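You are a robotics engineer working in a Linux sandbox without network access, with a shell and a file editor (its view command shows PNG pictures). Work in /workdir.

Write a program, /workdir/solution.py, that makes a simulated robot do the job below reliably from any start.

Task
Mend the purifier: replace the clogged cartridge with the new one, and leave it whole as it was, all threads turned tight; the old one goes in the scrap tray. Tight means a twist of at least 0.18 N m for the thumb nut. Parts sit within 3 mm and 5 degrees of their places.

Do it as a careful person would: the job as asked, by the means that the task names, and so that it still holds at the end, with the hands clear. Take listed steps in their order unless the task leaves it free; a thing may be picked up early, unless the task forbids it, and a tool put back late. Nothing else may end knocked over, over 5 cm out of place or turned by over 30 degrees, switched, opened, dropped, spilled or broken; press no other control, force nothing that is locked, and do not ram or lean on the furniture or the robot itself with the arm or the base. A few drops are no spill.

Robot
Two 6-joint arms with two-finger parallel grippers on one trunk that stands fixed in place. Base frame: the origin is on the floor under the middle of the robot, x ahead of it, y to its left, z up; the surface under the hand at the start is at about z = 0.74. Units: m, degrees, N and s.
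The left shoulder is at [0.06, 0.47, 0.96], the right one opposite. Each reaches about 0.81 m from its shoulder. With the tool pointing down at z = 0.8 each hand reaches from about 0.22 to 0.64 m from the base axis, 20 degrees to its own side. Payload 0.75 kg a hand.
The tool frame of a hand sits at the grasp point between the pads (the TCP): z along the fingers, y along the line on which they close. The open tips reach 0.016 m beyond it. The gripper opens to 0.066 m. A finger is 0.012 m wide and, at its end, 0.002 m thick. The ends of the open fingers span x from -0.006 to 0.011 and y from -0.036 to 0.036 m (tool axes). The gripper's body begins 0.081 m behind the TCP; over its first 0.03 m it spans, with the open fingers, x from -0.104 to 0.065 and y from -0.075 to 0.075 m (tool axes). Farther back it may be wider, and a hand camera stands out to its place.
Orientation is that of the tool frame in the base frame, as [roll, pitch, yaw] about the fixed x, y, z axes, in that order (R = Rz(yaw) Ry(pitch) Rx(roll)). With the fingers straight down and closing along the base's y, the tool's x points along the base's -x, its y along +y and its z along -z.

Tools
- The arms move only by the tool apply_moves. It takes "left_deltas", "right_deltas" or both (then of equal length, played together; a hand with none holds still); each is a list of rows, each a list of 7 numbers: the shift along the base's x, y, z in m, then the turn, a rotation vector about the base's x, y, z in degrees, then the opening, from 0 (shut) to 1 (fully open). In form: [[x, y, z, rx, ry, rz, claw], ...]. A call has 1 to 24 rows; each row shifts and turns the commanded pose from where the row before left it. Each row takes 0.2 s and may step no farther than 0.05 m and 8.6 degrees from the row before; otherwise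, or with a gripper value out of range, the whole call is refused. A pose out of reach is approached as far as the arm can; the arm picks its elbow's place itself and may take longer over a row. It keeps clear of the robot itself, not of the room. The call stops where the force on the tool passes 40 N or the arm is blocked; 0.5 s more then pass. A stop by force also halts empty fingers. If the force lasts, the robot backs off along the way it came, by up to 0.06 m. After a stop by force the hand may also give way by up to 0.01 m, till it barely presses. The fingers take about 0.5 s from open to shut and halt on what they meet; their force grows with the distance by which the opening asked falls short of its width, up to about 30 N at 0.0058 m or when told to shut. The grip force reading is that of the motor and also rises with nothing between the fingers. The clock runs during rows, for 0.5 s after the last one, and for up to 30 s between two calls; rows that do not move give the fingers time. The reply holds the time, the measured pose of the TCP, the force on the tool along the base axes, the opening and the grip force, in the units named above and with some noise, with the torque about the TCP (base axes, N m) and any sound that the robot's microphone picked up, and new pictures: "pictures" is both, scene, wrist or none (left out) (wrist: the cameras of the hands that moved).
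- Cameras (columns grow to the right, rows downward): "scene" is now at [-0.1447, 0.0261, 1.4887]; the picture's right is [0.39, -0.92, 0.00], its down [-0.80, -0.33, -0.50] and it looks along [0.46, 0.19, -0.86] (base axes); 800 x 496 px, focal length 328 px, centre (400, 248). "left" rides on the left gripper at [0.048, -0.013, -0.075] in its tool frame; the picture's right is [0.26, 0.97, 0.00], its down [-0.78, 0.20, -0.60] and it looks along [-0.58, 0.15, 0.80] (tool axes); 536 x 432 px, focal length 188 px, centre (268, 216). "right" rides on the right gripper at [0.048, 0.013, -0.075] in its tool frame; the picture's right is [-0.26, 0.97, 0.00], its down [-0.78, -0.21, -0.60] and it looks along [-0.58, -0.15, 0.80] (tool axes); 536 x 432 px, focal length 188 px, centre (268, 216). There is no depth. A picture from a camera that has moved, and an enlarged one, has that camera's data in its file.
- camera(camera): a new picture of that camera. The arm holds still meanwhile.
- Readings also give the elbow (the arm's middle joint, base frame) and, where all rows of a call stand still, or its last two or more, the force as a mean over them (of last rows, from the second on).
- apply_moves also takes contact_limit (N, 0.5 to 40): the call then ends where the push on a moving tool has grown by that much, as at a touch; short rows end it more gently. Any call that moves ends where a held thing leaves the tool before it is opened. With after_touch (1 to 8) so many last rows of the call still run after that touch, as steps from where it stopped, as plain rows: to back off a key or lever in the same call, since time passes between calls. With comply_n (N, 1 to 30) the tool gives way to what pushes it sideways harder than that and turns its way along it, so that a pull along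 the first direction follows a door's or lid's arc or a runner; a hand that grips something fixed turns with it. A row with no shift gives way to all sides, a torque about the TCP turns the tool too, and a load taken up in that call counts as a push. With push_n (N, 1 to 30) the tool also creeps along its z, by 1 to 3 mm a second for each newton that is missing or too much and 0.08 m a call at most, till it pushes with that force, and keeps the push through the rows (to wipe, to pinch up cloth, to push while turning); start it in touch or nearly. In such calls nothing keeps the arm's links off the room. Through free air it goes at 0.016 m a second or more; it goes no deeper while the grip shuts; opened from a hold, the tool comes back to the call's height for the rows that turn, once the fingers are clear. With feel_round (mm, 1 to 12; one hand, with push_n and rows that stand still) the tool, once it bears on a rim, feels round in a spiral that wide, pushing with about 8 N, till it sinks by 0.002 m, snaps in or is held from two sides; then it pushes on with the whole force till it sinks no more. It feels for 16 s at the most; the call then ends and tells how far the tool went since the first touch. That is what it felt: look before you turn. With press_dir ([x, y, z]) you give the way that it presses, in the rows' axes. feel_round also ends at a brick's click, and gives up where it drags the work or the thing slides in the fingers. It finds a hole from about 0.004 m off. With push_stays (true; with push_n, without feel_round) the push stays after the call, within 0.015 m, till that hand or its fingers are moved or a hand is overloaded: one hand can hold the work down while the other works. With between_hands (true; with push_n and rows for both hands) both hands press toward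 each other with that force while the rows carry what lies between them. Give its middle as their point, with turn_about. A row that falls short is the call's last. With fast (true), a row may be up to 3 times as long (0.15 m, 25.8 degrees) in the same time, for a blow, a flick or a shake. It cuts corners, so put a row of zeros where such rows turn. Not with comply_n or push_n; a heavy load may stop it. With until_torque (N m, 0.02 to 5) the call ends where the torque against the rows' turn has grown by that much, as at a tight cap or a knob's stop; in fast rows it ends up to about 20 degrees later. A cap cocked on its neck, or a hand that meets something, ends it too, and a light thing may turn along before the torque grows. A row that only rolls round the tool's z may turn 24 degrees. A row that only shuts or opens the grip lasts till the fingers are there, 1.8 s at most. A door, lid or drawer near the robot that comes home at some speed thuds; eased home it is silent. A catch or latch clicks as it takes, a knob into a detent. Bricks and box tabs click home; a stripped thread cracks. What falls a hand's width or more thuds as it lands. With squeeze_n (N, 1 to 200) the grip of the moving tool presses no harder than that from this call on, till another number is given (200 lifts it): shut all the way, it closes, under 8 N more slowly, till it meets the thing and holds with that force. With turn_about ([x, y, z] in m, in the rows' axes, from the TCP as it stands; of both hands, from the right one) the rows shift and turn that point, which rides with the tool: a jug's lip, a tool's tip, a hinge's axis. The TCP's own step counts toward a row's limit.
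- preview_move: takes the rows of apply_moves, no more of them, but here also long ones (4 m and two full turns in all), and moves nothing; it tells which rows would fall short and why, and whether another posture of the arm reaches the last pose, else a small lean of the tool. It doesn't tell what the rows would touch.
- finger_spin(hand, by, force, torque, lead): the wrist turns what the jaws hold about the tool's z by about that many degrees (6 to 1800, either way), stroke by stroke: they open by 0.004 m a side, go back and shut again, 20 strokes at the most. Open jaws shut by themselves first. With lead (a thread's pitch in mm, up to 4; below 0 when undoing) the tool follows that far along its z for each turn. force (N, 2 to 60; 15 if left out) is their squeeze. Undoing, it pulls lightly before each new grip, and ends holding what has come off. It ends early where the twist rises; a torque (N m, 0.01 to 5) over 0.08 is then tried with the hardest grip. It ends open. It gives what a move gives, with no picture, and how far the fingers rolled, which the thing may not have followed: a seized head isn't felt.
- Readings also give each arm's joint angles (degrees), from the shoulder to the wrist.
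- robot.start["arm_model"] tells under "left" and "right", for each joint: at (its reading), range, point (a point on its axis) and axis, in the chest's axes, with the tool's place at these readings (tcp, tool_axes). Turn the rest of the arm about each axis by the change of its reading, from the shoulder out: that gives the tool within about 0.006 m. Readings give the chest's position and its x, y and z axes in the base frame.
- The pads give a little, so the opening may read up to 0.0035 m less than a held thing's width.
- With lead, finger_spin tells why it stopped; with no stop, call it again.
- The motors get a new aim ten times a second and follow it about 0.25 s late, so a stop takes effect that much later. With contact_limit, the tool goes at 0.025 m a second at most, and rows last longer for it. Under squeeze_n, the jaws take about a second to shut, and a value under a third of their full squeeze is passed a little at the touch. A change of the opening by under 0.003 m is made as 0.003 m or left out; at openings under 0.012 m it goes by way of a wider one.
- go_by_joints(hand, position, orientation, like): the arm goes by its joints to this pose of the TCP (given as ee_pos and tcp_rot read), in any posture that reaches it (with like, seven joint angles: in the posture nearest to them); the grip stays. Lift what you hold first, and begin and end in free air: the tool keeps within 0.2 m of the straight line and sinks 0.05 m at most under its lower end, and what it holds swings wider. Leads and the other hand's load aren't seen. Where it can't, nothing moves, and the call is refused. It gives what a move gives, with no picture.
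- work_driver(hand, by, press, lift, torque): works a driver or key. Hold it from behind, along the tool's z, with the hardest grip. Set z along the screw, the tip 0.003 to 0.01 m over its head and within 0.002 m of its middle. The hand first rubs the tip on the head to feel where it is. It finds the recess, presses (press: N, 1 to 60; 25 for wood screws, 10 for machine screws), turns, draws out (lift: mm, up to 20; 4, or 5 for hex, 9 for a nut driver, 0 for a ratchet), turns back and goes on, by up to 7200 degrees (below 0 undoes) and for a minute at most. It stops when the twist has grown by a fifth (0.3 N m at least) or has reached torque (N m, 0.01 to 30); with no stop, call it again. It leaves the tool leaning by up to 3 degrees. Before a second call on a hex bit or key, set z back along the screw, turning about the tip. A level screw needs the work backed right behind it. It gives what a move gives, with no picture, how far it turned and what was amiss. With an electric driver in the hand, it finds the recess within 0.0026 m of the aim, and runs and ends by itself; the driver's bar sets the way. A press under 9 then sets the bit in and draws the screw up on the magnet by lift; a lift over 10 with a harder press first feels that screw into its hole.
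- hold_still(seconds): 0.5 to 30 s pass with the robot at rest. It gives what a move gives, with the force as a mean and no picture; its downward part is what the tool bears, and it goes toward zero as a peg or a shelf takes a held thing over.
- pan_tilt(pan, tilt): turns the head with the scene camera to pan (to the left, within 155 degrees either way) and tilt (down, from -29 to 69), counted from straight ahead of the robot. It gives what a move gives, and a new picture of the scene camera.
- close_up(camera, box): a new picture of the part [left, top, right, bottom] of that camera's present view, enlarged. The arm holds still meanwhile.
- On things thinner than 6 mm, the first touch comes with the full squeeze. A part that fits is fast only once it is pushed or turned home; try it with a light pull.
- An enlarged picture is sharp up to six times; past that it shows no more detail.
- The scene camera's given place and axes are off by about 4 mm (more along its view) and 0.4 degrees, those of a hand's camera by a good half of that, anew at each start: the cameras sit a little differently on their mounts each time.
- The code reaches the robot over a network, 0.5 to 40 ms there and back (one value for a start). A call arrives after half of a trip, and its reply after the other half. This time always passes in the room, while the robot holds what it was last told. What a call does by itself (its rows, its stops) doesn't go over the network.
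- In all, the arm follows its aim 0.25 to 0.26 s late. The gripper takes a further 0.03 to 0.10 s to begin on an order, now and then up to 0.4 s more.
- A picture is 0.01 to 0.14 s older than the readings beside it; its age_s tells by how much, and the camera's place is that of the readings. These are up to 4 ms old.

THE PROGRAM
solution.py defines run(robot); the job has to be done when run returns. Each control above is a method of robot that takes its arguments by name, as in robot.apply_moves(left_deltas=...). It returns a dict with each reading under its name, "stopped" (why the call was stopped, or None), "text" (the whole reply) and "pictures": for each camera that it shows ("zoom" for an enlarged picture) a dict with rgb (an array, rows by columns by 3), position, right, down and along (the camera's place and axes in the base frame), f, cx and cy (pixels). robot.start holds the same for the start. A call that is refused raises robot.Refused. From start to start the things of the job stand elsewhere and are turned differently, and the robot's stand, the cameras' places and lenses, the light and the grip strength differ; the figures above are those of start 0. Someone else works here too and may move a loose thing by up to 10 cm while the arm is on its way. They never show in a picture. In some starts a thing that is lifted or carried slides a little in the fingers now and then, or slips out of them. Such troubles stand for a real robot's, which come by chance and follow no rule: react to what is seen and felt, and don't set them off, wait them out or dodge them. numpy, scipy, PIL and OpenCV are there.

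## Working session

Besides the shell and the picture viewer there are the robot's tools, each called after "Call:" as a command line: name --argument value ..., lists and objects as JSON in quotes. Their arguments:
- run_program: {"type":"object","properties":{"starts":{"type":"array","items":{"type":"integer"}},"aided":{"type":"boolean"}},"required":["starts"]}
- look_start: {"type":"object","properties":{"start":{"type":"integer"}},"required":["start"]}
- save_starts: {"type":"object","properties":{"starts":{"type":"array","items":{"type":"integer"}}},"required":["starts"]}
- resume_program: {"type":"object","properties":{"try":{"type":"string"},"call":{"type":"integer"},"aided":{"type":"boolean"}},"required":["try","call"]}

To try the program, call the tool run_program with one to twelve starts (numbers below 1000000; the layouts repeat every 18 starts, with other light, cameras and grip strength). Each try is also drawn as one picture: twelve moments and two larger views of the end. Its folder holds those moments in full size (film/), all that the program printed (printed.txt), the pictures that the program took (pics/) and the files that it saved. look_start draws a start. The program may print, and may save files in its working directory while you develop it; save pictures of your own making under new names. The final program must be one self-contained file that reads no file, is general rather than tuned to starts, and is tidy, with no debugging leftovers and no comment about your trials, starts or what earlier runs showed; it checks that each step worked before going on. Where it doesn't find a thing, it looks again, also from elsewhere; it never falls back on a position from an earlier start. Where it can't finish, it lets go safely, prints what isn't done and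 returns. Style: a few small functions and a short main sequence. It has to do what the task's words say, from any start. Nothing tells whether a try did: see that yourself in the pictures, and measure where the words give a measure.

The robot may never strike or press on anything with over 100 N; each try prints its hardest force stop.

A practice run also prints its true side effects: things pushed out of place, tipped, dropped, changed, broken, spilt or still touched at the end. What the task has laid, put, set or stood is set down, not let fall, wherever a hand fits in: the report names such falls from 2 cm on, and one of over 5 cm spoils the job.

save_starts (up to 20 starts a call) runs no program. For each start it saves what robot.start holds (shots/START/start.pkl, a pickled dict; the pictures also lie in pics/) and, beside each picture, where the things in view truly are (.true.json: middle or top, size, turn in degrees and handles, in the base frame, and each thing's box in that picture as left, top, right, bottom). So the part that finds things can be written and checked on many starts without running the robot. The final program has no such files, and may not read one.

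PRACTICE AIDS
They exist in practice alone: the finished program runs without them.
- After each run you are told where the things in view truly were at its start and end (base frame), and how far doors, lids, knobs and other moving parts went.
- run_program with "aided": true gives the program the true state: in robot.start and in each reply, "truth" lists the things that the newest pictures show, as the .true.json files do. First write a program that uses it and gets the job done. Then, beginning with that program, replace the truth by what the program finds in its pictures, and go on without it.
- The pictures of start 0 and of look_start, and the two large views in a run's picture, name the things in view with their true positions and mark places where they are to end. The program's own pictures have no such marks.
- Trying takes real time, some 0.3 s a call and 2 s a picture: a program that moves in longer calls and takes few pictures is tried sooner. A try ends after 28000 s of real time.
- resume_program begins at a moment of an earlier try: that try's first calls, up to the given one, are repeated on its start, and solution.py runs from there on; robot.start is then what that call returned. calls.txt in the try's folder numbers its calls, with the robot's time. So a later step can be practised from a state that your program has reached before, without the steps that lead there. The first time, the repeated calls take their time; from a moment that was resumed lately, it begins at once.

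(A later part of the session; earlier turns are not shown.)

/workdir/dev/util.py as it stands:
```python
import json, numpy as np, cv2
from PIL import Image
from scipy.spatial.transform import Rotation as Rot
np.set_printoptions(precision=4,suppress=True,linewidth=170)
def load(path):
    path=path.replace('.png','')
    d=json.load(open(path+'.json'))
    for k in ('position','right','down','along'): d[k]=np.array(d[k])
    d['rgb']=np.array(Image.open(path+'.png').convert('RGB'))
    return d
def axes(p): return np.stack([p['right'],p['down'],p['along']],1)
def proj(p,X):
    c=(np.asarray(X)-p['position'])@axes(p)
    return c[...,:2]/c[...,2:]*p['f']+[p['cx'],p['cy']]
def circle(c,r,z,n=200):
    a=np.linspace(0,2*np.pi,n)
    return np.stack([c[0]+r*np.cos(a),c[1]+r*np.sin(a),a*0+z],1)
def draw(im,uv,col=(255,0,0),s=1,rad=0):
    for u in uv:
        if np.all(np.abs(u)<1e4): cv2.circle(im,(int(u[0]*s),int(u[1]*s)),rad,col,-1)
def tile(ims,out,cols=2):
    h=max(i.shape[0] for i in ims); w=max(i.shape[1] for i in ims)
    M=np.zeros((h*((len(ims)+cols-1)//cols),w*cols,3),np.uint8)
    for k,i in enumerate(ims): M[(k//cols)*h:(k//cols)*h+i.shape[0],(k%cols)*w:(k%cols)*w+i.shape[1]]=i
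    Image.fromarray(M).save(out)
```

```bash
cd /workdir && sed -n 1,470p part3.py
```

```text
BASE = Shape(CLOSED[:2] + [(35, 22, 30), (4, 30, 142)], 1000 * FOOT.rims)
NUT = Shape([(8.5, 0, 5), (13.5, 5, 15)], [(13.7, 14), (12.9, 15), (4.25, 15), (13.7, 4.5), (8.5, 0)],
            [(13.9, 5, 14), (8.5, 0, 4.5)])
NECK = 0.0045
UPTURNED_NUT = Shape([(13.5, 5, 15)], [(13.7, 14), (12.9, 15), (5.25, 15 + 1000 * NECK), (13.7, 4.5)], [(13.9, 5, 14)])
HOUSING = Shape([(29, 0, 108.5), (27.5, 108, 110)], [(29, 100), (29, 108.5), (27.5, 110), (4.75, 110), (29, 0)],
                [(29, 0, 108.5)])
LID = Shape(1000 * HOUSING.solids, [(29, 100), (29, 108.5), (27.5, 110)], [(29, 100, 108.5)])
BLOCK = Shape([(20, 0, 22)], [(20, 22), (20, 0), (4.75, 20.5), (6.4, 22)], [(20, 0, 22)])
RING = Shape([(17, 0, 8)], [(17, 8), (17, 0), (5.8, 8)])
CARTRIDGE = Shape([(20, 0, 6), (19, 6, 54), (20, 54, 60)],
                  [(20, 60), (20, 54), (20, 6), (20, 0), (6.4, 60), (6.4, 0)], [(19.5, 6, 54)])
LOOKOUTS = [(0.31, 0.10, 0.0), (0.36, 0.22, 0.2), (0.33, 0.34, 0.0), (0.40, 0.40, 0.1), (0.28, 0.22, -0.1)]
TRUNK = [(0.0, 0.0, 0.215, 0.87), (-2.0, 0.0, 2.19, 0.81)]
MEETING = np.array([0.31, 0.0, 1.03])
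NUDGES = [0.0007 * np.sqrt(k) * np.array([np.cos(2.4 * k), np.sin(2.4 * k), 0]) for k in range(16)]
TIPPING = np.radians([-32, 43])
SEEN = 0.42
SEEN_KNURLED = 0.35
FOUND = 0.6
STROKE = 158
PULL = 7.0
TIGHT = 0.3
LEAD = 0.00125 * 2 * STROKE / 360


class Part:
    """A part: its height on the purifier, the height at which the pads take it, and where it is now."""

    def __init__(self, name, shape, seat, hold, pad_x=0.003):
        self.name, self.shape, self.seat, self.hold = name, shape, seat, hold
        self.radius, _, self.height = shape.solids.max(0)
        self.width, self.opening = 2 * self.radius, min(2 * self.radius + 0.016, OPEN)
        self.pad, self.small = np.array([pad_x, 0.0, 0.010]), shape in (NUT, RING, BLOCK)
        self.foot, self.axes, self.upturned, self.spot = None, np.eye(3), False, None
        self.in_hand, self.lean, self.lift, self.sink = None, 0.0, 0.0, 0.0

    @property
    def middle(self):
        return self.foot + self.axes[:, 2] * self.height / 2

    @property
    def lying(self):
        return abs(self.axes[2, 2]) < 0.5

    @property
    def stands(self):
        return not self.lying and not self.upturned

    @property
    def heading(self):
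        return heading_of(self.axes[:, 2])

    @property
    def ground(self):
        """The level of what it rests on."""
        return self.middle[2] - self.radius if self.lying else self.foot[2] + NECK * self.upturned

    def tcp(self, R):
        """Where the tool goes to take it, with the fingertips clear of the ground."""
        p = self.foot + self.axes[:, 2] * self.hold - R @ self.pad
        return p + UP * (max(0.0, self.ground + 0.0027 - (p + FINGER[:2] @ R.T)[:, 2].min()) - self.sink)

    def hides(self, point, eye):
        return self.shape.hides(np.array([point - self.foot]) @ self.axes, (eye - self.foot) @ self.axes)[0]

    def flip(self):
        self.foot, self.axes = self.foot + self.axes[:, 2] * self.height, self.axes * [1, -1, -1]

    def ride(self, arm):
        """Take the pose that the hand gives it."""
        p, R = arm.pose
        self.foot, self.axes = p + R @ self.in_hand[0], R @ self.in_hand[1]

    @property
    def across(self):
        return abs(self.in_hand[1][2, 2]) < 0.5

    def sit_in(self, arm):
        p, R = arm.pose
        self.in_hand = (self.foot - p) @ R, R.T @ self.axes


class Bench:
    """What is known of the table and the things on it."""

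    def __init__(self, robot):
        self.robot, self.arms = robot, [Arm(robot, "left"), Arm(robot, "right")]
        self.body = Part("purifier", FOOT, 0.0, 0.0)
        self.nut = Part("thumb nut", NUT, 0.132, 0.0125, pad_x=0.0015)
        self.housing = Part("housing with its lid", HOUSING, 0.022, 0.084)
        self.block = Part("carbon block", BLOCK, 0.098, 0.0115)
        self.ring = Part("centring ring", RING, 0.090, 0.004)
        self.old = Part("clogged cartridge", CARTRIDGE, 0.030, 0.045)
        self.new = Part("new cartridge", CARTRIDGE, 0.030, 0.045)
        self.stack = [self.old, self.ring, self.block, self.housing, self.nut]
        self.loose = []
        self.worker = self.spout = self.room = self.tray = None
        self.lean = 0.0

    def nearest_arm(self, p):
        return min(self.arms, key=lambda arm: np.linalg.norm(p - arm.points[1]))

    def other(self, arm):
        return self.arms[arm is self.arms[0]]

    def holder(self, part):
        return next((arm for arm in self.arms if arm.load is part), None)

    def lean_for(self, part):
        """How far the working hand leans with this part; the nut is turned about the hand's own axis."""
        return self.lean * (part is not self.nut)

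    def place_stack(self):
        for part in self.stack:
            part.foot, part.axes = self.body.foot + UP * (part.seat + part.lift), np.eye(3)

    def shape(self):
        """The purifier with the parts that are on it now; those that have play on the rod only hide its edges."""
        shape = BASE
        for part in self.stack:
            solid = Shape([1000 * np.array([part.radius, 0, part.height + 0.01 * (part is self.nut)])], [])
            shape = shape.under(HOUSING if part is self.housing else solid, part.seat)
        return shape

    def obstacles(self):
        """Upright cylinders as x, y, radius and top."""
        rows = TRUNK + [(*self.body.foot[:2], radius, TABLE + top) for radius, _, top in self.shape().solids]
        rows += [(x, y, 0.008, z + 0.005) for x, y, z in self.spout[8::2] + self.body.foot]
        rows += [(*part.middle[:2], part.radius + 0.015 * part.lying, part.foot[2] + part.height) for part in self.loose]
        return np.array(rows)


def hand_points(opening):
    """Points on the fingers and in the gripper's body, in tool axes."""
    finger = np.concatenate([np.linspace(FINGER[a], FINGER[b], 7) for a, b in ((2, 9), (3, 5), (0, 8), (1, 4), (5, 9))])
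    finger = finger + [0, opening / 2, 0]
    body = [point for count, levels in ((11, [-0.078]), (5, [-0.11, -0.14, -0.17, -0.2])) for point in
            itertools.product(np.linspace(-0.104, 0.065, count), np.linspace(-0.075, 0.075, count), levels)]
    return np.r_[finger, finger * [1, -1, 1], body]


def margins(bench, arm, part, point, R, rise):
    """For each of these tool axes, the room and the reach that are left with the pads at this point."""
    p, things = point - R @ part.pad, bench.obstacles()
    things = things[np.linalg.norm(things[:, :2] - point[:2], axis=1) > 0.02]
    X = (hand_points(part.opening) @ R.transpose(0, 2, 1) + p[:, None])[:, :, None]
    clear = np.maximum(np.linalg.norm(X[..., :2] - things[:, :2], axis=-1) - things[:, 2], X[..., 2] - things[:, 3])
    spare = np.minimum(arm.spare_reach(p, R), arm.spare_reach(p + UP * rise, R))
    return np.minimum(clear.min((1, 2)), spare + 0.01).clip(max=0.025)


def posture(bench, arm, part, point, lean, rise=0.06, headings=None, ask=False):
    """The margin and the tool axes of the best way to bring the pads to this point and lift them from it.

    For several leans at one heading, the hand leans sideways: that keeps the wrist from going straight.
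    With ask, a way that passes close to the robot's stand has to be cleared by a preview.
    """
    if headings is None:
        turns = [-90, -75, 75, 90] if np.ndim(lean) else np.arange(-135, 136, 15)
        headings = arm.bearing(point) + np.radians(turns)
    R = np.array([[tool_axes(heading, each) for heading in headings] for each in np.atleast_1d(lean)])
    awkward = np.abs((headings - arm.bearing(point) + np.pi) % (2 * np.pi) - np.pi)
    margin = np.min([margins(bench, arm, part, point, axes, rise) for axes in R], 0) - 0.003 * awkward - (awkward > 2.6)
    for room, axes in sorted(zip(margin, R[0]), key=lambda way: -way[0])[:8]:
        if not (ask and point[0] < 0.27 and arm.meets_body(point - axes @ part.pad, axes)):
            return room, axes
    return -1.0, R[0, margin.argmax()]


def rod_posture(bench, part, lean):
    point = bench.body.foot + UP * (part.seat + part.hold)
    return posture(bench, bench.worker, part, point, lean, ROD + 0.01 - part.seat)


def free_spot(bench, arm, part, lean, booked=()):
    """The place on the bare table where this hand has the most room for this part."""
    choice = (-1.0, None)
    others = [(other, other.middle) for other in bench.loose] + [(other, other.spot) for other in booked]
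    for spot, room in zip(GRID[::2, ::2].reshape(-1, 3), bench.room[::2, ::2].ravel()):
        limits = [0.025, room - part.radius - 0.015, spot[0] - 0.225, 0.25 * (0.60 - spot[0]),
                  np.linalg.norm(spot - arm.points[1]) - 0.31]
        penalty = 0.02 * np.linalg.norm(spot - arm.points[1]) + 0.04 * max(0.0, 0.32 - spot[0])
        for other, place in others:
            gap = np.linalg.norm((spot - place)[:2]) - part.radius - other.radius
            limits.append(gap - (0.055 if {part, other} == {bench.housing, bench.block} else 0.02))
            penalty += 0.05 * max(0.0, 0.14 - gap) * (bench.housing in (part, other))
        if min(limits) - penalty > max(choice[0], -0.035):
            margin = min(*limits, posture(bench, arm, part, spot + UP * part.hold, lean, 0.165)[0])
            choice = best([choice, (margin - penalty, spot)])
    if choice[0] < -0.035:
        raise Trouble(f"there is no room for the {part.name}")
    return choice[1]


def wide_views(bench, arm, near=None, count=len(LOOKOUTS)):
    """Pictures of the table from one place after another, the first from over this point."""
    poses = [(np.array([x, y * arm.sign, 1.06]), tool_axes(0, lean)) for x, y, lean in LOOKOUTS[:count]]
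    if near is not None:
        R = tool_axes(arm.bearing(near))
        poses.insert(0, (arm.within_reach(np.r_[near[:2], 1.05] + 0.02 * R[:, 0], R), R))
    for p, R in poses:
        arm.travel(p, R)
        yield arm.look()


def lies(bench, part, point):
    """The poses in which a part may rest over this point of the table, each with the slack of its level and tilt."""
    yield point + UP * 0.006, np.eye(3), *((0.02, 0.05) if part is bench.body else (0.008, 0.003))
    if part is bench.ring:
        yield point + UP * bench.block.height, np.eye(3), 0.005, 0.003
    if part.shape is CARTRIDGE or part.small and bench.room[cell_at(point)] > 0:
        for heading in np.radians(np.arange(0, 360 if part is bench.nut else 180, 30)):
            axis = np.array([np.cos(heading), np.sin(heading), 0])
            foot = point + UP * part.radius - axis * part.height / 2
            yield foot, np.c_[UP, np.cross(axis, UP), axis], 0.005, (0.2, 0.003)


def on_its_head(view, nut):
    """An upturned nut looks like an upright one sunk by its neck; it is told by its hole, which opens higher up."""
    view = view.coarse(nut.foot, 0.00025)
    holes = [trace(view, Shape([], 1000 * shape.rims[2]), nut.foot, nut.axes) for shape in (NUT, UPTURNED_NUT)]
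    top, neck = (best_shifts(view, X, normal, np.eye(3)[:, :2], 0.001)[0][0] for X, _, normal in holes)
    return neck > top - 0.15


def examine(bench, view, part, point):
    """Quality, foot and axes of each way that the part may rest there; a fit that is much hidden counts less."""
    cover = None if part is bench.body else (bench.shape(), bench.body.foot, np.eye(3))
    for p, R, depth, tilt in lies(bench, part, point):
        quality, p, R = fit(view, part.shape, p, R, 0.025, depth, tilt, cover)
        shown = len(trace(view, part.shape, p, R, cover)[0]) / len(part.shape.outline((view.eye - p) @ R)[0])
        yield quality * min(1.0, shown / 0.7), p, R


def sightings(bench, part):
    """Search the table with one hand's camera and then the other's: each view and pose that look like the part."""
    last = part.foot
    first = bench.arms[0] if last is None else bench.nearest_arm(last)
    known = [other for other in [bench.body] + bench.loose if other is not part and other.foot is not None
             and {part, other} != {bench.ring, bench.block}]
    for arm in (first, bench.other(first)):
        bench.other(arm).withdraw()
        for view in wide_views(bench, arm, last):
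            points = [point for point in patches(view, part.radius, min(part.height / 2, 0.03))
                      if all(np.linalg.norm((point - other.middle)[:2]) > other.radius + 0.01 for other in known)]
            for point, close in [(point, arm.look(point + UP * 0.03, part.radius + 0.04)) for point in points[:4]]:
                quality, foot, axes = best(examine(bench, close, part, point))
                middle = foot + axes[:, 2] * part.height / 2
                if quality > FOUND - 0.05 * part.small and not any(other.hides(middle, close.eye) for other in known):
                    yield close, foot, axes


def find(bench, part):
    """Take the first sighting of a part; one of a small part has to stand a second look from nearer by."""
    last = part.foot, part.axes
    for view, part.foot, part.axes in sightings(bench, part):
        if not part.small:
            return
        part.upturned = part is bench.nut and not part.lying and on_its_head(view, part)
        part.foot = part.foot + UP * max(0.0, TABLE - part.ground)
        R = tool_axes(view.arm.bearing(part.foot))
        view.arm.travel(view.arm.within_reach(np.r_[part.foot[:2], TABLE + 0.19] + 0.02 * R[:, 0], R), R)
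        if see(view.arm, part, 0.008):
            return
    part.foot, part.axes = last
    raise Trouble(f"the {part.name} is nowhere to be seen")


def find_tray(bench):
    for arm in bench.arms[::-1]:
        for view in wide_views(bench, arm, bench.tray):
            middle, inside = tray_middle(view)
            if inside > 0.045:
                bench.tray = middle
                return arm.withdraw()
        arm.withdraw()
    raise Trouble("the scrap tray is nowhere to be seen")


def calibrate(bench, arm):
    """Look at the closed purifier from four sides and fit the arm's joint offsets to what shows."""
    foot, views = bench.body.foot, []
    bench.other(arm).withdraw()
    for back, side, height in ((0.07, 0.0, 0.27), (0.04, 0.6, 0.22), (0.04, -0.6, 0.22), (0.03, 0.0, 0.2)):
        R = tool_axes(arm.bearing(foot) + side)
        p = arm.within_reach(foot + UP * height + (back + 0.02) * R[:, 0], R)
        arm.travel(p, R)
        arm.play([[0, 0, 0, 0, 0, 0, arm.claw]])
        views.append(arm.look([foot + UP * 0.02, foot + UP * 0.13], 0.07))
        sights = [(view, *fit_whole(view, foot)) for view in views]
        sights = [(view, p, R) for view, quality, p, R in sights if quality > FOUND]
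        if sights:
            foot = calibrate_joints(arm, sights)
        for view in views:
            view.place()
    if len(sights) < 2:
        raise Trouble("the purifier does not show clearly")
    return foot, views


def reconcile(arms, feet):
    """Turn each arm's reckoning about its first joint till both put the purifier at the same place."""
    levers = np.array([np.cross(arm.axes[0], foot - arm.points[0]) for arm, foot in zip(arms, feet)])
    turns = np.linalg.solve(levers[:, :2].T * [1, -1], (feet[1] - feet[0])[:2])
    for arm, angle in zip(arms, turns):
        arm.offsets[0] += angle
    return feet[1] + levers[1] * turns[1]


def survey(bench):
    """Calibrate both arms on the purifier, then find the free table, the tray and the new cartridge."""
    for arm in sorted(bench.arms, key=lambda arm: -arm.sign * arm.pose[0][1]):
        arm.withdraw()
    for arm in bench.arms:
        calibrate_camera(arm)
    find(bench, bench.body)
    bench.worker = bench.nearest_arm(bench.body.foot)
    arms = bench.other(bench.worker), bench.worker
    feet, views = zip(*(calibrate(bench, arm) for arm in arms))
    bench.spout = find_spout(views[1], feet[1])
    bench.body.foot = reconcile(arms, feet)
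    leans = np.radians([0, 6, 12, 18, 24])
    bench.lean = max(leans, key=lambda lean: min(rod_posture(bench, bench.housing, lean)[0], 0.012) - 0.001 * lean)
    bench.room = room_on_table(list(wide_views(bench, bench.worker, count=3)))
    bench.worker.withdraw()
    find_tray(bench)
    find(bench, bench.new)
    bench.loose = [bench.new]


def see_purifier(bench, reach=0.008):
    """Correct the purifier's place at the height of the rod's tip; it slides easily."""
    arm, body, cover = bench.worker, bench.body, None
    if arm.load:
        arm.load.ride(arm)
        cover = arm.load.shape, arm.load.foot, arm.load.axes
    view = arm.look([body.foot + UP * 0.02, body.foot + UP * 0.08], 0.06)
    quality, foot, axes = fit(view, bench.shape(), body.foot, reach=reach, depth=0.002, tilt=0.004, cover=cover)
    if quality < SEEN:
        raise Trouble("the purifier is not where it was")
    body.foot = foot + (axes[:, 2] - UP) * 0.13
    bench.place_stack()


def see(arm, part, reach, depth=0.003, tilt=0.003, least=SEEN, shape=None):
    """Correct a part's pose from a new picture; false if it is not there."""
    view = arm.look([part.foot, part.foot + part.axes[:, 2] * part.height], part.radius + reach)
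    shape = shape or (UPTURNED_NUT if part.upturned else part.shape)
    quality, foot, axes = fit(view, shape, part.foot, part.axes, reach, depth, tilt)
    if quality > least:
        part.foot, part.axes = foot, axes
    return quality > least


def see_held(arm):
    """Measure how the load sits between the fingers; it may have slid, and a cartridge may have swung as well."""
    part, (p, R) = arm.load, arm.pose
    part.ride(arm)
    view = arm.look([part.foot, part.foot + part.axes[:, 2] * part.height], part.radius + 0.01)
    tilt, swings = 0.005 if part.small else 0.03, range(-50, 51, 10) if part.shape is CARTRIDGE else [0]
    fits = [(SEEN, part.foot, part.axes), fit(view, part.shape, part.foot, part.axes, 0.006, 0.004, tilt)]
    for swing in turn(np.outer(np.radians(swings), R[:, 1])):
        foot = p + swing @ (part.foot - p) + 0.005 * R[:, 2]
        quality, *pose = fit(view, part.shape, foot, swing @ part.axes, 0.02, 0.012, tilt)
        if quality > FOUND - 0.04:
            fits.append((quality - 0.04, *pose))
    _, part.foot, part.axes = best(fits)
    part.sit_in(arm)


def shut_on(arm, part):
    """Shut the free fingers and make sure by their gap that they hold this part; else aim higher or lower next."""
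    if arm.support < TOUCH:
        arm.grip(0)
    if not -0.0045 < arm.width - part.width < 0.002:
        part.sink += 0.001 * np.sign(part.width - arm.width)
        raise Trouble(f"the fingers missed the {part.name}")


def take(bench, arm, part):
    shut_on(arm, part)
    part.sit_in(arm)
    part.in_hand[0][1] = -part.in_hand[1][1, 2] * part.hold
    arm.load = part
    for group in (bench.stack, bench.loose):
        if part in group:
            group.remove(part)


def let_go(arm):
    part, arm.load = arm.load, None
    part.ride(arm)
    arm.release(part.opening)


def grasp_posture(bench, arm, part):
    if part in bench.stack:
        part.lean = bench.lean
        return rod_posture(bench, part, part.lean)[1]
    if not part.lying:
        part.lean = bench.lean_for(part) * (arm is bench.worker)
        return posture(bench, arm, part, part.foot + UP * part.hold, part.lean, ask=True)[1]
    part.lean = 0.0
    R = posture(bench, arm, part, part.middle, 0.0, headings=part.heading + np.array([0, np.pi]), ask=True)[1]
    if R[:, 0] @ part.axes[:, 2] > 0:
        part.flip()
    return R


def pick(bench, arm, part, approach=grasp_posture):
    """Come down on a part, looking at it on the way, take it and lift it clear."""
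    on_rod = part in bench.stack
    bench.place_stack()
    bench.other(arm).withdraw()
    arm.grip(part.opening)
    for above, reach in ((0.10, 0.025), (0.032, 0.006)):
        R = approach(bench, arm, part)
        arm.travel(arm.within_reach(part.tcp(R) + UP * above, R), R)
        if on_rod:
            see_purifier(bench, reach)
        elif not see(arm, part, reach, tilt=(0.1, 0.003) if part.lying else 0.003,
                     least=SEEN_KNURLED if part is bench.nut else SEEN):
            raise Trouble(f"the {part.name} is not where it was")
    R = approach(bench, arm, part) if part.lying else R
    for above in (0.016, 0.004, 0.0):
        arm.go(part.tcp(R) + UP * above, R, step=0.006)
    arm.trim(part.tcp(R), np.zeros(3), level=True)
    if arm.support > TOUCH and part.small and not on_rod:
        arm.move(arm.pose[0] + UP * 0.0015, R, touch=True)
    take(bench, arm, part)
    rise = ROD + 0.01 - part.seat if on_rod else 0.03
    arm.go(arm.pose[0] + UP * rise, R, step=0.008, touch=True)


def offer(arm, R, toward):
    """Hold the cartridge out between the arms, along this direction."""
    part = arm.load
    R = align(R @ part.in_hand[1][:, 2], toward) @ R
    arm.travel(MEETING - toward * part.height / 2 - R @ part.in_hand[0], R)
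    part.ride(arm)


def hand_over(bench, giver):
    """Pass a cartridge to the other hand, which takes it by the free end."""
    part, taker = giver.load, bench.other(giver)
    toward = np.array([0.0, giver.sign, 0.0])
    taker.withdraw()
    taker.grip(OPEN)
    sideways = [tool_axes(-arm.sign * np.pi / 2, np.pi / 2) @ turn(UP * arm.sign * roll)
                for arm, roll in ((giver, -np.pi / 2), (taker, np.pi))]
    R = tool_axes(giver.sign * np.pi / 2) if part.across else sideways[0]
    offer(giver, R, toward)
    see_held(giver)
    offer(giver, R, toward)
    part.flip()
    for back, reach, depth in ((0.11, 0.02, 0.015), (0.06, 0.008, 0.005), (0.032, 0.005, 0.003)):
        R = align(sideways[1][:, 2], -part.axes[:, 2]) @ sideways[1]
        taker.go(part.tcp(R) - back * R[:, 2], R)
        if not see(taker, part, reach, depth, 0.05):
            raise Trouble(f"the {taker.side} hand does not see the {part.name} that it is to take")
    for back in (0.016, 0.0):
        taker.go(part.tcp(R) - back * R[:, 2], R, step=0.006)
    take(bench, taker, part)
    giver.load, part.lean = None, 0.0
    giver.grip(OPEN)
    p, R = giver.pose
    giver.go(p - 0.07 * R[:, 2], R, step=0.012)
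```

```bash
cd /workdir && sed -n 470,1000p part3.py; cat harness.py
```

```text
    giver.go(p - 0.07 * R[:, 2], R, step=0.012)
    giver.withdraw()


def pass_to(bench, arm, part):
    """Hand a cartridge over till this hand has it by one end."""
    while bench.holder(part) is not arm or part.across:
        hand_over(bench, bench.holder(part))


def upright(part, R):
    """These tool axes, turned so that the held part stands straight."""
    return align(R @ part.in_hand[1][:, 2], UP) @ R


def lower(arm, foot, R, beyond):
    """Let the load down in short steps till something bears it; how far above this point its foot is then."""
    goal, z = foot - R @ arm.load.in_hand[0], arm.pose[0][2]
    while z > goal[2] - beyond and arm.support < TOUCH:
        z -= 0.0025 if arm.support < 0.6 * TOUCH else 0.001
        if not arm.move(np.r_[goal[:2], z], R, touch=True):
            break
    return arm.pose[0][2] - goal[2]


def leave(bench, arm):
    """Let go of the load on the table and lift the hand from it."""
    bench.loose.append(arm.load)
    let_go(arm)
    arm.go(arm.pose[0] + UP * 0.045, arm.pose[1], step=0.01)


def set_down(bench, arm, spot):
    """Stand the load on this spot, let go, and look that it stands."""
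    part = arm.load
    for _ in range(2):
        R = posture(bench, arm, part, spot + UP * part.hold, part.lean)[1]
        arm.travel(spot + UP * 0.04 - R @ part.in_hand[0], R)
        see_held(arm)
        if part.axes[2, 2] > 0.99:
            break
        part.lean = np.arctan2(*-part.in_hand[1][::2, 2])
    R = upright(part, R)
    arm.go(spot + UP * 0.011 - R @ part.in_hand[0], R, step=0.007)
    arm.trim(spot, part.in_hand[0])
    lower(arm, spot, R, 0.016)
    leave(bench, arm)
    part.axes = np.eye(3)
    if not see(arm, part, 0.008):
        raise Trouble(f"the {part.name} does not stand where it was put")


def lay(bench, arm, spot, R):
    """Put the load down on this spot with the hand at these axes, whichever way up that leaves it."""
    part = arm.load
    foot = spot - R @ part.in_hand[1][:, 2] * part.height / 2
    arm.travel(foot + UP * (np.hypot(part.radius, part.height / 2) + 0.02) - R @ part.in_hand[0], R)
    lower(arm, foot, R, 0.005)
    leave(bench, arm)


def fetch_ways(bench, arm, part):
    """The margin, tool axes and lean for taking a stray part, leaning as little as the things around it allow."""
    headings = part.heading + np.array([0, np.pi]) if part.lying else None
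    ways = [(*posture(bench, arm, part, part.middle, lean, headings=headings, ask=True), lean)
            for lean in np.radians(range(-24, 25, 8))]
    return max(ways, key=lambda way: min(way[0], 0.01) - 0.001 * abs(way[2]))


def fetch_posture(bench, arm, part):
    margin, R, part.lean = fetch_ways(bench, arm, part)
    if margin < -0.02:
        raise Trouble(f"no hand fits in where the {part.name} lies")
    return R


def make_way(bench, part):
    """Set aside each tall thing that stands so close to a part that the hand does not fit in."""
    for other in (bench.housing, bench.new):
        near = other in bench.loose and np.linalg.norm((other.middle - part.middle)[:2]) < 0.13
        if near and fetch_ways(bench, bench.worker, part)[0] < 0.002:
            other.spot = free_spot(bench, bench.worker, other, bench.lean)
            persist(bench, other, partial(carry, bench, other, park))


def tip_posture(heading, bench, arm, part):
    """Tool axes for taking a part so that leaning the other way turns it a quarter toward standing."""
    part.lean = TIPPING[1]
    return tool_axes(part.heading if part.lying else heading, TIPPING[0])


def stand_up(bench, part):
    """Fetch a small part that lies wrong or hemmed in to the free table, and tip it there till it stands."""
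    arm, approach = bench.worker, fetch_posture
    if not arm.load:
        make_way(bench, part)
    point = part.foot + UP * part.hold
    if part.stands and (arm.load or posture(bench, arm, part, point, bench.lean_for(part), ask=True)[0] > -0.003):
        return
    spot = free_spot(bench, arm, part, TIPPING)
    heading = heading_of(-posture(bench, arm, part, spot + UP * part.hold, TIPPING)[1][:, 0])
    for _ in range(6):
        if not arm.load:
            pick(bench, arm, part, approach)
        backward = part.across and part.in_hand[1][0, 2] > 0
        lay(bench, arm, spot, tool_axes(heading + np.pi * backward, part.lean))
        find(bench, part)
        if part.stands:
            return
        if part is not bench.nut and np.cos(part.heading - heading) < 0:
            part.flip()
        in_line = not part.lying or np.cos(part.heading - heading) > 0.9
        approach = partial(tip_posture, heading) if in_line and np.linalg.norm(part.middle - spot) < 0.04 else fetch_posture
    raise Trouble(f"the {part.name} does not come to stand")


def park(bench, part):
    set_down(bench, bench.worker, bench.block.foot + UP * bench.block.height if part is bench.ring else part.spot)


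def book_spots(bench):
    booked = []
    for part in (bench.block, bench.housing, bench.nut):
        part.spot = free_spot(bench, bench.worker, part, bench.lean_for(part), booked)
        booked.append(part)


def make_ready(bench, part):
    """Stand a cartridge that lies on its side, or that is out of reach, before the working hand."""
    if not bench.holder(part):
        reach = posture(bench, bench.worker, part, part.foot + UP * part.hold, bench.lean)[0]
        if part in bench.stack or reach > 0 and not part.lying:
            return
        pick(bench, bench.nearest_arm(part.foot), part)
    pass_to(bench, bench.worker, part)
    set_down(bench, bench.worker, free_spot(bench, bench.worker, part, 0.0))


def scrap(bench, part):
    """Stand the old cartridge in the tray, with whichever hand reaches there."""
    arm = bench.nearest_arm(bench.tray)
    pass_to(bench, arm, part)
    for view in wide_views(bench, arm, bench.tray + 0.06 * unit((bench.tray - arm.points[1]) * [1, 1, 0])):
        middle, inside = tray_middle(view)
        if inside > 0.04:
            bench.tray = middle
            set_down(bench, arm, middle)
            return arm.withdraw()
    raise Trouble("the scrap tray is nowhere to be seen")


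def over_rod(bench, R, stages):
    """Bring the load's hole over the rod, down through these heights of its foot; the tool axes for it."""
    arm, part = bench.worker, bench.worker.load
    arm.travel(arm.within_reach(bench.body.foot + UP * (ROD + 0.025) - R @ part.in_hand[0], R), R)
    see_held(arm)
    R = upright(part, R)
    for height, reach in zip(stages, (0.025, 0.004, 0.004)):
        see_purifier(bench, reach)
        arm.go(bench.body.foot + UP * height - R @ part.in_hand[0], R, step=0.006)
    return R


def slide_on(bench, R, entry):
    """Lower the load to its seat; where it catches, lift it a little and try beside that place."""
    arm, part, gap = bench.worker, bench.worker.load, 1.0
    for nudge in NUDGES:
        seat, axis = bench.body.foot + UP * part.seat + nudge, UP
        if gap > entry - part.seat - 0.004:
            arm.trim(seat, part.in_hand[0] + part.in_hand[1][:, 2] * (ROD - entry))
        elif part is bench.housing and gap < 0.012:
            axis = UP - nudge / part.height
        elif part is bench.new and gap < part.height:
            seat, axis = seat - nudge, UP + 0.5 * nudge / part.height
        gap = lower(arm, seat, align(UP, axis) @ R, 0.012)
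        if gap < (0.0055 if part is bench.housing else 0.015):
            return
        arm.move(arm.pose[0] + UP * 0.005, R, touch=True)
        see_held(arm)
        see_purifier(bench)
        R = upright(part, R)
    raise Trouble(f"the {part.name} does not go down the rod")


def is_seated(bench, part):
    """Look from over the rod whether a part sits at its place; of the housing, the loose lid tells that."""
    arm = bench.worker
    R = rod_posture(bench, part, bench.lean)[1]
    arm.travel(arm.within_reach(bench.body.foot + UP * (ROD + 0.03) - R @ part.pad, R), R)
    see_purifier(bench, 0.025)
    seat, demands = part.foot[2], {"least": 0.48, "shape": LID} if part is bench.housing else {}
    return see(arm, part, 0.004, **demands) and part.foot[2] < seat + 0.004


def thread(bench, part):
    """Put the held part back on the rod, and look that it sits at its place."""
    arm = bench.worker
    entry = ROD - 0.094 * (part is bench.housing)
    R = over_rod(bench, rod_posture(bench, part, part.lean)[1], (ROD + 0.014, entry + 0.012, entry + 0.006))
    slide_on(bench, R, entry)
    let_go(arm)
    bench.stack.append(part)
    arm.go(arm.pose[0] + UP * max(0.03, TABLE + ROD + 0.025 - arm.pose[0][2]), R, step=0.012)
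    if not is_seated(bench, part):
        raise Trouble(f"the {part.name} does not sit at its place")


def hover_over_nut(bench):
    arm, nut = bench.worker, bench.nut
    R = tool_axes(arm.bearing(nut.foot))
    bench.other(arm).withdraw()
    arm.grip(nut.opening)
    arm.travel(arm.within_reach(nut.tcp(R) + UP * 0.05, R), R)
    see_purifier(bench, 0.025)
    arm.go(nut.tcp(R) + UP * 0.014, R, step=0.008)
    arm.go(nut.tcp(R), R, step=0.006)


def grip_nut(bench, twist):
    """Roll the open hand to this twist, close it on the nut and bear down, so that the purifier stays put."""
    arm, nut = bench.worker, bench.nut
    bench.place_stack()
    if arm.adrift or np.linalg.norm(nut.tcp(arm.pose[1]) - arm.pose[0]) > 0.01:
        hover_over_nut(bench)
    arm.roll(twist - arm.twist)
    see_purifier(bench)
    expected = nut.foot
    if not see(arm, nut, 0.004, least=SEEN_KNURLED):
        raise Trouble("the thumb nut does not show on the rod")
    nut.foot, nut.axes = (nut.foot + expected) / 2, np.eye(3)
    nut.lift = nut.foot[2] - bench.body.foot[2] - nut.seat
    R = tool_axes(arm.bearing(nut.foot) + np.radians(twist))
    if np.linalg.norm(nut.tcp(R) - arm.pose[0]) + 0.15 * np.hypot(*arm.pose[1][:2, 2]) > 0.005:
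        arm.move(nut.tcp(R), R)
    arm.trim(nut.tcp(R), np.zeros(3), level=True)
    shut_on(arm, nut)
    nut.sit_in(arm)
    arm.move(arm.pose[0] - UP * 0.006, arm.pose[1], touch=True)


def comes_away(arm):
    """Pull lightly on what the fingers hold: true if it follows, else the hand eases back."""
    p, R = arm.pose
    for rise in np.arange(0.001, 0.03, 0.0015):
        arm.move(p + UP * rise, R, touch=True)
        if arm.support < -PULL:
            arm.move(p, R, touch=True)
            return False
        if arm.pose[0][2] > p[2] + 0.0055:
            break
    return True


def unscrew(bench):
    """Turn the nut off, stroke by stroke, till it follows a light pull."""
    arm, nut = bench.worker, bench.nut
    for _ in range(16):
        grip_nut(bench, -STROKE)
        arm.roll(2 * STROKE)
        nut.lift += LEAD
        if nut.lift > 0.0055 and comes_away(arm) and arm.width > nut.width - 0.006:
            arm.load = nut
            return bench.stack.remove(nut)
        arm.release(nut.opening)
    raise Trouble("the thumb nut does not come off")


def start_nut(bench, nut):
    """Set the held nut on the rod's tip and turn it till its thread holds against a light pull."""
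    arm = bench.worker
    for nudge in NUDGES[:10:2]:
        R = over_rod(bench, tool_axes(arm.bearing(bench.body.foot) + np.radians(STROKE)), (ROD + 0.012, ROD + 0.005))
        if abs(nut.in_hand[0][0]) > 0.0045:
            break
        arm.trim(bench.body.foot + nudge, nut.in_hand[0])
        lower(arm, bench.body.foot + UP * ROD + nudge, R, 0.012)
        arm.roll(-STROKE - arm.twist, step=12)
        if not comes_away(arm):
            let_go(arm)
            nut.lift = 0.007
            return bench.stack.append(nut)
    park(bench, nut)
    raise Trouble("the thumb nut does not take the thread as it is held")


def tighten(bench):
    """Run the nut down, slowly near its seat, and turn on till the wrist reads well over the twist asked."""
    arm, nut = bench.worker, bench.nut
    if nut not in bench.stack:
        carry(bench, nut, start_nut)
    for _ in range(16):
        grip_nut(bench, STROKE)
        stopped = not arm.roll(-STROKE - arm.twist, step=3 if nut.lift < 0.0035 else 15, until_torque=0.2)
        for _ in range(10):
            if arm.torque > TIGHT or not stopped and arm.torque < 0.12:
                break
            arm.roll(-1.5)
        tight = arm.torque > TIGHT
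        nut.lift -= LEAD * (not stopped)
        arm.release(nut.opening)
        if tight and nut.lift > 0.005:
            raise Trouble("the thumb nut jams above its seat")
        if tight:
            return
    raise Trouble("the thumb nut does not get tight")


def carry(bench, part, deliver):
    """Take a part from wherever it is now, unless a hand has it already, and deliver it."""
    if deliver is thread and part in bench.stack and is_seated(bench, part):
        return
    if part is bench.nut and part in bench.stack:
        unscrew(bench)
    if part is bench.new:
        make_ready(bench, part)
    if not bench.holder(part):
        pick(bench, bench.nearest_arm(part.foot) if part is bench.old and part in bench.loose else bench.worker, part)
    deliver(bench, part)


def back_off(bench, arm):
    """After a mishap: note where a lost load must have gone, and get the hand clear."""
    if arm.lost_load:
        part = arm.load
        let_go(arm)
        on_rod = np.linalg.norm((part.foot - bench.body.foot)[:2]) < 0.008 and part.foot[2] < TABLE + ROD + 0.012
        (bench.stack if on_rod else bench.loose).append(part)
        part.foot, part.axes = np.r_[part.foot[:2], TABLE], np.eye(3)
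    if not arm.load and arm.claw < 0.5:
        arm.grip(max(0.045, arm.width + 0.012))
    p, R = arm.pose
    if p[2] < 1.0 and R[2, 2] < -0.7:
        arm.move(p + UP * 0.05, R, step=0.012, touch=True)
    elif R[2, 2] > -0.7 and not arm.load:
        arm.move(p - 0.05 * R[:, 2], R, step=0.012, touch=True)


def persist(bench, part, step):
    """Run a step; after a mishap, look for its part again and start the step anew."""
    for attempt in range(7):
        try:
            if attempt:
                for arm in bench.arms:
                    back_off(bench, arm)
                if part in bench.loose:
                    find(bench, part)
                elif attempt > 1 and bench.worker:
                    find(bench, bench.body)
                if attempt > 2 and part in bench.stack and not is_seated(bench, part):
                    bench.stack.remove(part)
                    bench.loose.append(part)
                    find(bench, part)
                if part and part.small and part not in bench.stack:
                    stand_up(bench, part)
            return step()
        except (Trouble, bench.robot.Refused) as trouble:
            print("Mishap:", trouble)
    raise Trouble("the mishaps go on")


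def clear_hands(bench):
    """Stand whatever a hand still holds on the table, and take both hands away."""
    for arm in bench.arms:
        try:
            if arm.load:
                back_off(bench, arm)
            if arm.load:
                spot = free_spot(bench, arm, arm.load, arm.load.lean)
                lay(bench, arm, spot, posture(bench, arm, arm.load, spot + UP * arm.load.hold, arm.load.lean)[1])
        except (Trouble, bench.robot.Refused) as trouble:
            print("Mishap:", trouble)
        try:
            back_off(bench, arm)
            arm.withdraw()
        except (Trouble, bench.robot.Refused) as trouble:
            print("Mishap:", trouble)


def steps(bench):
    """The job as a list of steps: what each is, the part that it concerns, and how it is done."""
    def moving(words, parts, deliver):
        return [(words.format(part.name), part, partial(carry, bench, part, deliver)) for part in parts]

    return [("look the table over", None, partial(survey, bench)),
            ("stand the new cartridge ready", bench.new, partial(make_ready, bench, bench.new)),
            ("find room for the parts", None, partial(book_spots, bench)),
            *moving("take the {} off", (bench.nut, bench.housing, bench.block, bench.ring), park),
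            *moving("put the {} in the scrap tray", (bench.old,), scrap),
            *moving("put the {} on", (bench.new, bench.ring, bench.block, bench.housing), thread),
            *moving("start the {} on its thread", (bench.nut,), start_nut),
            ("turn the thumb nut tight", bench.nut, partial(tighten, bench))]


def run(robot):
    bench = Bench(robot)
    todo = steps(bench)
    try:
        while todo:
            persist(bench, *todo[0][1:])
            todo.pop(0)
    except Trouble:
        print("Not done:", "; ".join(step[0] for step in todo))
    clear_hands(bench)


import pickle, json, time, os, traceback, builtins
np.set_printoptions(precision=4,suppress=True,linewidth=190)
OUT=open('out.txt','w')
def say(*a):
    builtins.print(*a,file=OUT); OUT.flush()
def print(*a):
    builtins.print(*[str(x)[:110] for x in a]); say('!!',*a)
class Spy:
    def __init__(s,robot,tape=None):
        s.r=robot; s.Refused=robot.Refused; s.n=0; s.old=tape or []; s.start=s.old[0][2] if tape else robot.start
        s.truth=s.start.get('truth'); s.tape=[('start',{},s.start)]; s.cpu=time.process_time()
    def __getattr__(s,name):
        def f(**kw):
            cpu=time.process_time()-s.cpu; s.n+=1
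            if s.n<len(s.old):
                assert s.old[s.n][0]==name,(s.n,name,s.old[s.n][0]); r=s.old[s.n][2]
            else: r=getattr(s.r,name)(**kw)
            s.tape.append((name,kw,r)); s.cpu=time.process_time()
            if r.get('truth'): s.truth=r['truth']
            side=kw.get('hand') or ('left' if 'left_deltas' in kw else 'right' if 'right_deltas' in kw else None)
            slow=f'cpu={cpu:.1f}' if cpu>1.5 else ''
            if name=='preview_move': say(f'   #{s.n} preview',r['text'][:200].replace('\n',' '))
            elif side:
                extra=r['text'].split('clock:')[0].strip(); arm=ARMS[side]
                opts={k:v for k,v in kw.items() if 'deltas' not in k and k!='hand'}
                q=np.radians(r[side+'_joint angles'])[JOINTS]; p=np.array(r[side+'_ee_pos']); p=(p+arm.fk(q+arm.offsets)[0]-arm.fk(q)[0]-[0,0,TABLE])*1000
                say(f"   #{s.n} t={r['clock']} {side[0]} p={p.round(1).tolist()} F={r[side+'_wrist_force']} Mz={r[side+'_moment'][2]} j4={r[side+'_joint angles'][3]} j7={r[side+'_joint angles'][6]} w={r[side+'_width']}",opts or '',(r['stopped'] or '').split(' (the readings')[0],extra if extra not in('done','') else '',[(k,v) for k,v in r.items() if k!='text' and isinstance(v,(str,list)) and not k.startswith(('left','right','chest','stopped','truth','head'))] or '',slow)
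            else: say(f"   #{s.n} {name}",slow)
            return r
        return f
VIEWS=[]; ARMS={}; FITS=[]
_init=View.__init__
def _view(s,arm,pic):
    _init(s,arm,pic); s.n=arm.robot.n
    VIEWS.append(dict(n=s.n,side=arm.side,pic=pic,width=arm.width,offsets=arm.offsets.copy(),eye=arm.eye.copy(),eye_axes=arm.eye_axes.copy(),read=s.read,truth=arm.robot.truth))
View.__init__=_view
_ainit=Arm.__init__
def _arm(s,robot,side): ARMS[side]=s; _ainit(s,robot,side); s.given_eye=s.eye
Arm.__init__=_arm
mm=lambda v:(np.asarray(v)*1000).round(1).tolist()
_fit=fit; QUIET=[0]
def fit(view,shape,p,R=np.eye(3),reach=0.01,depth=0.003,tilt=0.001,cover=None):
    out=_fit(view,shape,p,R,reach,depth,tilt,cover)
    FITS.append(dict(n=view.n,shape=(shape.solids,shape.rims,shape.sides),p=p,R=R,args=(reach,depth,tilt),cover=cover and ((cover[0].solids,cover[0].rims,cover[0].sides),cover[1],cover[2]),out=out))
    if not QUIET[0]: say(f'      fit@{view.n} q={out[0]:.2f} moved={mm(out[1]-p)} at={mm(out[1]-[0,0,TABLE])} axis={mm(out[2][:,2])}')
    return out
def _wrap(name,show=False,quiet=False):
    f=globals()[name]
    def g(*a,**k):
        if not quiet: say(f'> {name}',*[getattr(x,'name',None) or getattr(x,'side','') if isinstance(x,(Part,Arm)) else '' for x in a])
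        QUIET[0]+=quiet
        try: r=f(*a,**k)
        finally: QUIET[0]-=quiet
        if show: say(f'< {name}',show(r,*a))
        return r
    globals()[name]=g
def tru(name):
    return [(t['name'],t.get('centre'),t.get('yaw'),t.get('tilt')) for t in ARMS['left'].robot.truth or [] if t['name'] in name]
for _n in 'make_way stand_up lay find_tray survey pick hand_over set_down scrap thread unscrew start_nut tighten back_off hover_over_nut'.split(): _wrap(_n)
_wrap('comes_away',lambda r,a:r)
_wrap('see_held',lambda r,a:(a.load.name,mm(a.load.in_hand[0]),mm(a.load.in_hand[1][:,2]),'q',[round(f['out'][0],2) for f in FITS if f['n']==FITS[-1]['n']]),True)
_wrap('find',lambda r,b,p:(p.foot,p.axes[:,2],p.upturned,[t for t in tru(('thumb nut','carbon block','centring ring')) if t[0]==p.name]))
_wrap('fit_whole',lambda r,v,n:(v.n,round(r[0],2),r[1],r[2][:,2]),True)
_wrap('calibrate',lambda r,b,a:(r[0],np.degrees(a.offsets)))
_wrap('calibrate_camera',lambda r,a:(mm(a.eye-a.given_eye)))
_wrap('free_spot',lambda r,b,*_:(r,np.degrees(b.lean)))
_wrap('tray_middle',lambda r,v:r)
_wrap('lower',lambda r,a,foot,*_:(mm(r),mm(foot-[0,0,TABLE]),mm(a.load.in_hand[0])))
_wrap('over_rod',lambda r,b,*_:(mm(b.worker.pose[0]+b.worker.pose[1]@b.worker.load.in_hand[0]-b.body.foot),tru(('thumb nut','new cartridge','purifier base'))))
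_wrap('take',lambda r,b,a,p:(mm(p.in_hand[0]),mm(p.in_hand[1][:,2])))
_wrap('grip_nut',lambda r,b,t:(mm(b.worker.pose[0]-b.nut.tcp(b.worker.pose[1])),mm(b.nut.lift),tru(('thumb nut','purifier base'))))
_run=run
def run(robot):
    tape=None
    if os.path.exists('/workdir/resume.txt'):
        name,n=open('/workdir/resume.txt').read().split(); tape=pickle.load(open(f'/workdir/runs/{name}/views.pkl','rb'))[2][:int(n)+1]
    robot=Spy(robot,tape)
    try: _run(robot)
    except Exception: say(traceback.format_exc()); print('ERR',traceback.format_exc()[-100:])
    finally: pickle.dump((VIEWS,robot.start,robot.tape,FITS),open('views.pkl','wb'))
```

```bash
cd /workdir && ls runs | tail -30 && cat dev/exp_housing.py && cat dev/log.sh && tail -30 runs/028_start172/out.txt | cut -c1-220; cat dev/lib.py
```

```text
026_start172
026_start174
026_start176
026_start179
026_start191
026_start198
027_start152
027_start167
027_start172
027_start174
027_start179
027_start191
027_start200
027_start201
027_start202
027_start203
027_start204
027_start205
028_start111
028_start124
028_start148
028_start152
028_start155
028_start162
028_start168
028_start171
028_start172
028_start189
028_start200
028_start204


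def print(*a): say('!!',*a)
def steps(bench):
    def report():
        arm=bench.worker
        try: back_off(bench,arm)
        except Trouble: pass
        T={}
        for v in wide_views(bench,arm,bench.housing.foot,3):
            for t in arm.robot.truth or []:
                if 'housing' in t['name']: T[t['name']]=t
            for t in T.values(): arm.look(np.array(t['centre']),0.07)
        builtins.print('RESULT',[(t['name'][:7],t['centre'],t['tilt']) for t in T.values()],'hand',mm(HAND[0]))
        for t in T.values():
            c=np.array(t['centre']); R=tool_axes(arm.bearing(c))
            for h in (0.10,0.05):
                arm.travel(arm.within_reach(np.r_[c[:2],max(t['foot_top_z'][1]+h,0.93)]+0.02*R[:,0],R),R); arm.look(); arm.look(c,0.06)
    HAND=[None]
    def shuttle():
        arm,part=bench.worker,bench.housing
        try:
            pick(bench,arm,part)
            for k in range(7):
                Rr=rod_posture(bench,part,part.lean)[1]
                Rs=posture(bench,arm,part,part.spot+UP*part.hold,part.lean)[1]
                for _ in range(2):
                    arm.travel(part.spot+UP*0.04-Rs@part.in_hand[0],Rs)
                    arm.travel(arm.within_reach(bench.body.foot+UP*(ROD+0.025)-Rr@part.in_hand[0],Rr),Rr)
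                park(bench,part); pick(bench,arm,part)
            park(bench,part); builtins.print('no slip')
        except Trouble as t:
            HAND[0]=arm.pose[0]; builtins.print(k if 'k' in dir() else -1,t)
            if part in bench.stack or part in bench.loose: pass
            try: report()
            except Trouble as t: builtins.print('report',t)
    return [("look", None, partial(survey, bench)),
            ("room", None, partial(book_spots, bench)),
            ("nut",bench.nut,partial(carry,bench,bench.nut,park)),
            ("shuttle",None,shuttle)]
#!/bin/bash
# log.sh RUN FROM TO
sed -n "$2,$3p" /workdir/runs/$1/out.txt | grep -v -E '^   #[0-9]+ (close_up|camera) *$' | sed -E 's/np.float64//g; s/ +$//; s/, /,/g; s/^ +//; s/purifier base/pb/g; s/thumb nut/nut/g' | cut -c1-${4:-200}
      fit@468 q=0.44 moved=[-0.8, 3.1, -2.8] at=[583.0, 164.6, 10.7] axis=[-498.3, -867.0, -0.0]
      fit@468 q=0.51 moved=[-6.0, 3.4, -0.6] at=[574.0, 165.9, 12.9] axis=[224.6, -974.5, -0.0]
      fit@468 q=0.67 moved=[-4.3, 0.7, -1.6] at=[571.9, 162.2, 11.9] axis=[660.0, -751.3, -0.2]
      fit@468 q=0.66 moved=[-10.4, 1.0, 1.0] at=[563.1, 159.8, 14.5] axis=[759.3, -650.8, -0.3]
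   #472 t=516.2 r p=[387.0, -74.5, 309.5] F=[2.6, 4.5, 2.8] Mz=-0.02 j4=38.5 j7=2.8 w=0.0661 {'position': [0.3875586393975933, -0.0669282483704601, 1.0594110869554376], 'like': [51.3, 35.9, 0.0, 38.7, -1.2, 103.6, 2.9], 
   #473 t=518.1 r p=[419.2, -36.7, 187.7] F=[-5.4, -6.0, -0.3] Mz=-0.02 j4=39.3 j7=2.4 w=0.0661     
   #474 close_up 
      fit@474 q=0.53 moved=[3.5, 4.5, 0.0] at=[580.4, 157.2, 16.3] axis=[-761.0, 648.7, -0.1]
< find (array([0.5804, 0.1572, 0.7563]), array([-0.761 ,  0.6487, -0.0001]), False, [('thumb nut', [0.477, 0.129, 0.887], -61.0, 0)])
> stand_up  thumb nut
> make_way  thumb nut
> free_spot  left thumb nut 
< free_spot (array([0.52, 0.37, 0.74]), np.float64(0.0))
> pick  left thumb nut 
   #475 t=521.5 r p=[419.9, -35.9, 187.1] F=[-0.1, 1.3, -1.2] Mz=0.0 j4=39.2 j7=2.4 w=0.0661 {'position': [0.42090529398612153, -0.02646875589243891, 0.9392894166980001], 'like': [51.3, 48.5, 0.0, 39.3, -1.4, 90.6, 2.4],
   #476 t=524.8 r p=[279.6, -340.2, 324.5] F=[2.0, 1.2, 0.3] Mz=-0.01 j4=109.9 j7=33.2 w=0.0661     
   #477 t=525.6 l p=[277.6, 341.2, 323.6] F=[1.3, -1.0, -0.1] Mz=0.04 j4=110.6 j7=32.0 w=0.0427 {'squeeze_n': 200}    
   #478 t=526.4 l p=[277.0, 341.6, 324.6] F=[2.0, -0.4, -0.4] Mz=0.01 j4=110.6 j7=32.0 w=0.0427 {'position': [0.27627269652966024, 0.3406752021643124, 1.0696036922854268], 'like': [30.6, -20.8, 0.0, 110.6, 0.4, 89.4, 32.
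   #479 t=529.7 l p=[570.6, 163.8, 180.5] F=[-3.8, 3.0, -0.3] Mz=0.0 j4=37.9 j7=-8.3 w=0.0427     
   #480 t=531.3 l p=[570.9, 165.3, 125.2] F=[0.3, -0.3, 1.2] Mz=0.02 j4=46.6 j7=-8.9 w=0.0427     
   #481 close_up 
      fit@481 q=0.10 moved=[-25.1, -25.0, -0.3] at=[555.3, 132.2, 16.0] axis=[-770.8, 637.1, -0.1]
!! Mishap: the thumb nut is not where it was
!! Not done: nut; shuttle
> back_off  left
   #482 t=533.5 l p=[570.3, 165.7, 169.3] F=[-2.4, 1.0, -1.4] Mz=-0.01 j4=39.3 j7=-8.8 w=0.0427     
   #483 t=534.9 l p=[568.1, 167.0, 178.1] F=[2.7, -1.5, -2.9] Mz=0.0 j4=37.9 j7=-8.8 w=0.0427     
   #484 t=535.7 l p=[568.2, 167.0, 178.0] F=[3.2, -2.2, 0.5] Mz=0.01 j4=37.9 j7=-8.8 w=0.0427 {'position': [0.569145718130244, 0.1656660410370406, 0.9302028133025287], 'like': [30.2, 50.3, 0.0, 37.9, 1.9, 85.5, -8.8], 'o
   #485 t=539.1 l p=[279.8, 339.9, 325.1] F=[3.2, -1.5, 1.3] Mz=-0.04 j4=109.9 j7=31.8 w=0.0427     
> back_off  right
import sys, pickle, numpy as np, cv2
sys.path.insert(0,'/workdir/dev')
from util import tile
np.set_printoptions(precision=4,suppress=True,linewidth=170)
def source(*parts):
    g={}
    exec(compile(''.join(open('/workdir/'+p).read() for p in parts),'sol','exec'),g)
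    return g
class Fake:
    def __init__(s,start): s.start=start
class Lazy(dict):
    def __getitem__(s,n):
        v=dict.__getitem__(s,n); g=s.g
        a=g['Arm'](Fake(s.start),v['side']); a.offsets=v['offsets']; a.eye=v['eye']; a.eye_axes=v.get('eye_axes',a.eye_axes); a.read=v['read']; a.width=v['width']
        w=g['View'](a,v['pic']); w.truth=v['truth']; w.n=v['n']; return w
_C={}
def load(run):
    if run not in _C: _C.clear(); _C[run]=pickle.load(open('/workdir/runs/'+run+'/views.pkl',"rb"))
    return _C[run]
def views(g,run):
    V,start=load(run)[:2]; out=Lazy({v['n']:v for v in V}); out.g=g; out.start=start
    return out,start
def overlay(g,w,items,s=2):
    im=cv2.resize(w.rgb,None,fx=s,fy=s,interpolation=cv2.INTER_CUBIC)
    for it,col in zip(items,[(255,0,0),(0,255,0),(255,0,255),(0,255,255),(255,255,0)]*3):
        X,uv,n=g['trace'](w,*it)
        for u in uv: cv2.circle(im,(int((u[0]+.5)*s),int((u[1]+.5)*s)),1,col,-1)
    cv2.putText(im,str(getattr(w,'n','')),(5,25),0,0.8,(255,255,0),2)
    return im
def shape_of(g,s):
    return g['Shape'](*[1000*np.array(x) for x in s])
def fits(run):
    return load(run)[3]
def shrunk(g,w,k):
    import copy
    v=copy.copy(w); v.rgb=cv2.resize(w.rgb,None,fx=1/k,fy=1/k,interpolation=cv2.INTER_AREA); v.f=w.f/k; v.centre=(w.centre+.5)/k-.5
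    v.log=np.log(cv2.GaussianBlur(v.rgb.astype(np.float32),(0,0),1.0)+15); v.slopes=[cv2.Sobel(v.log,-1,*o)/8 for o in ((1,0),(0,1))]
    return v
```

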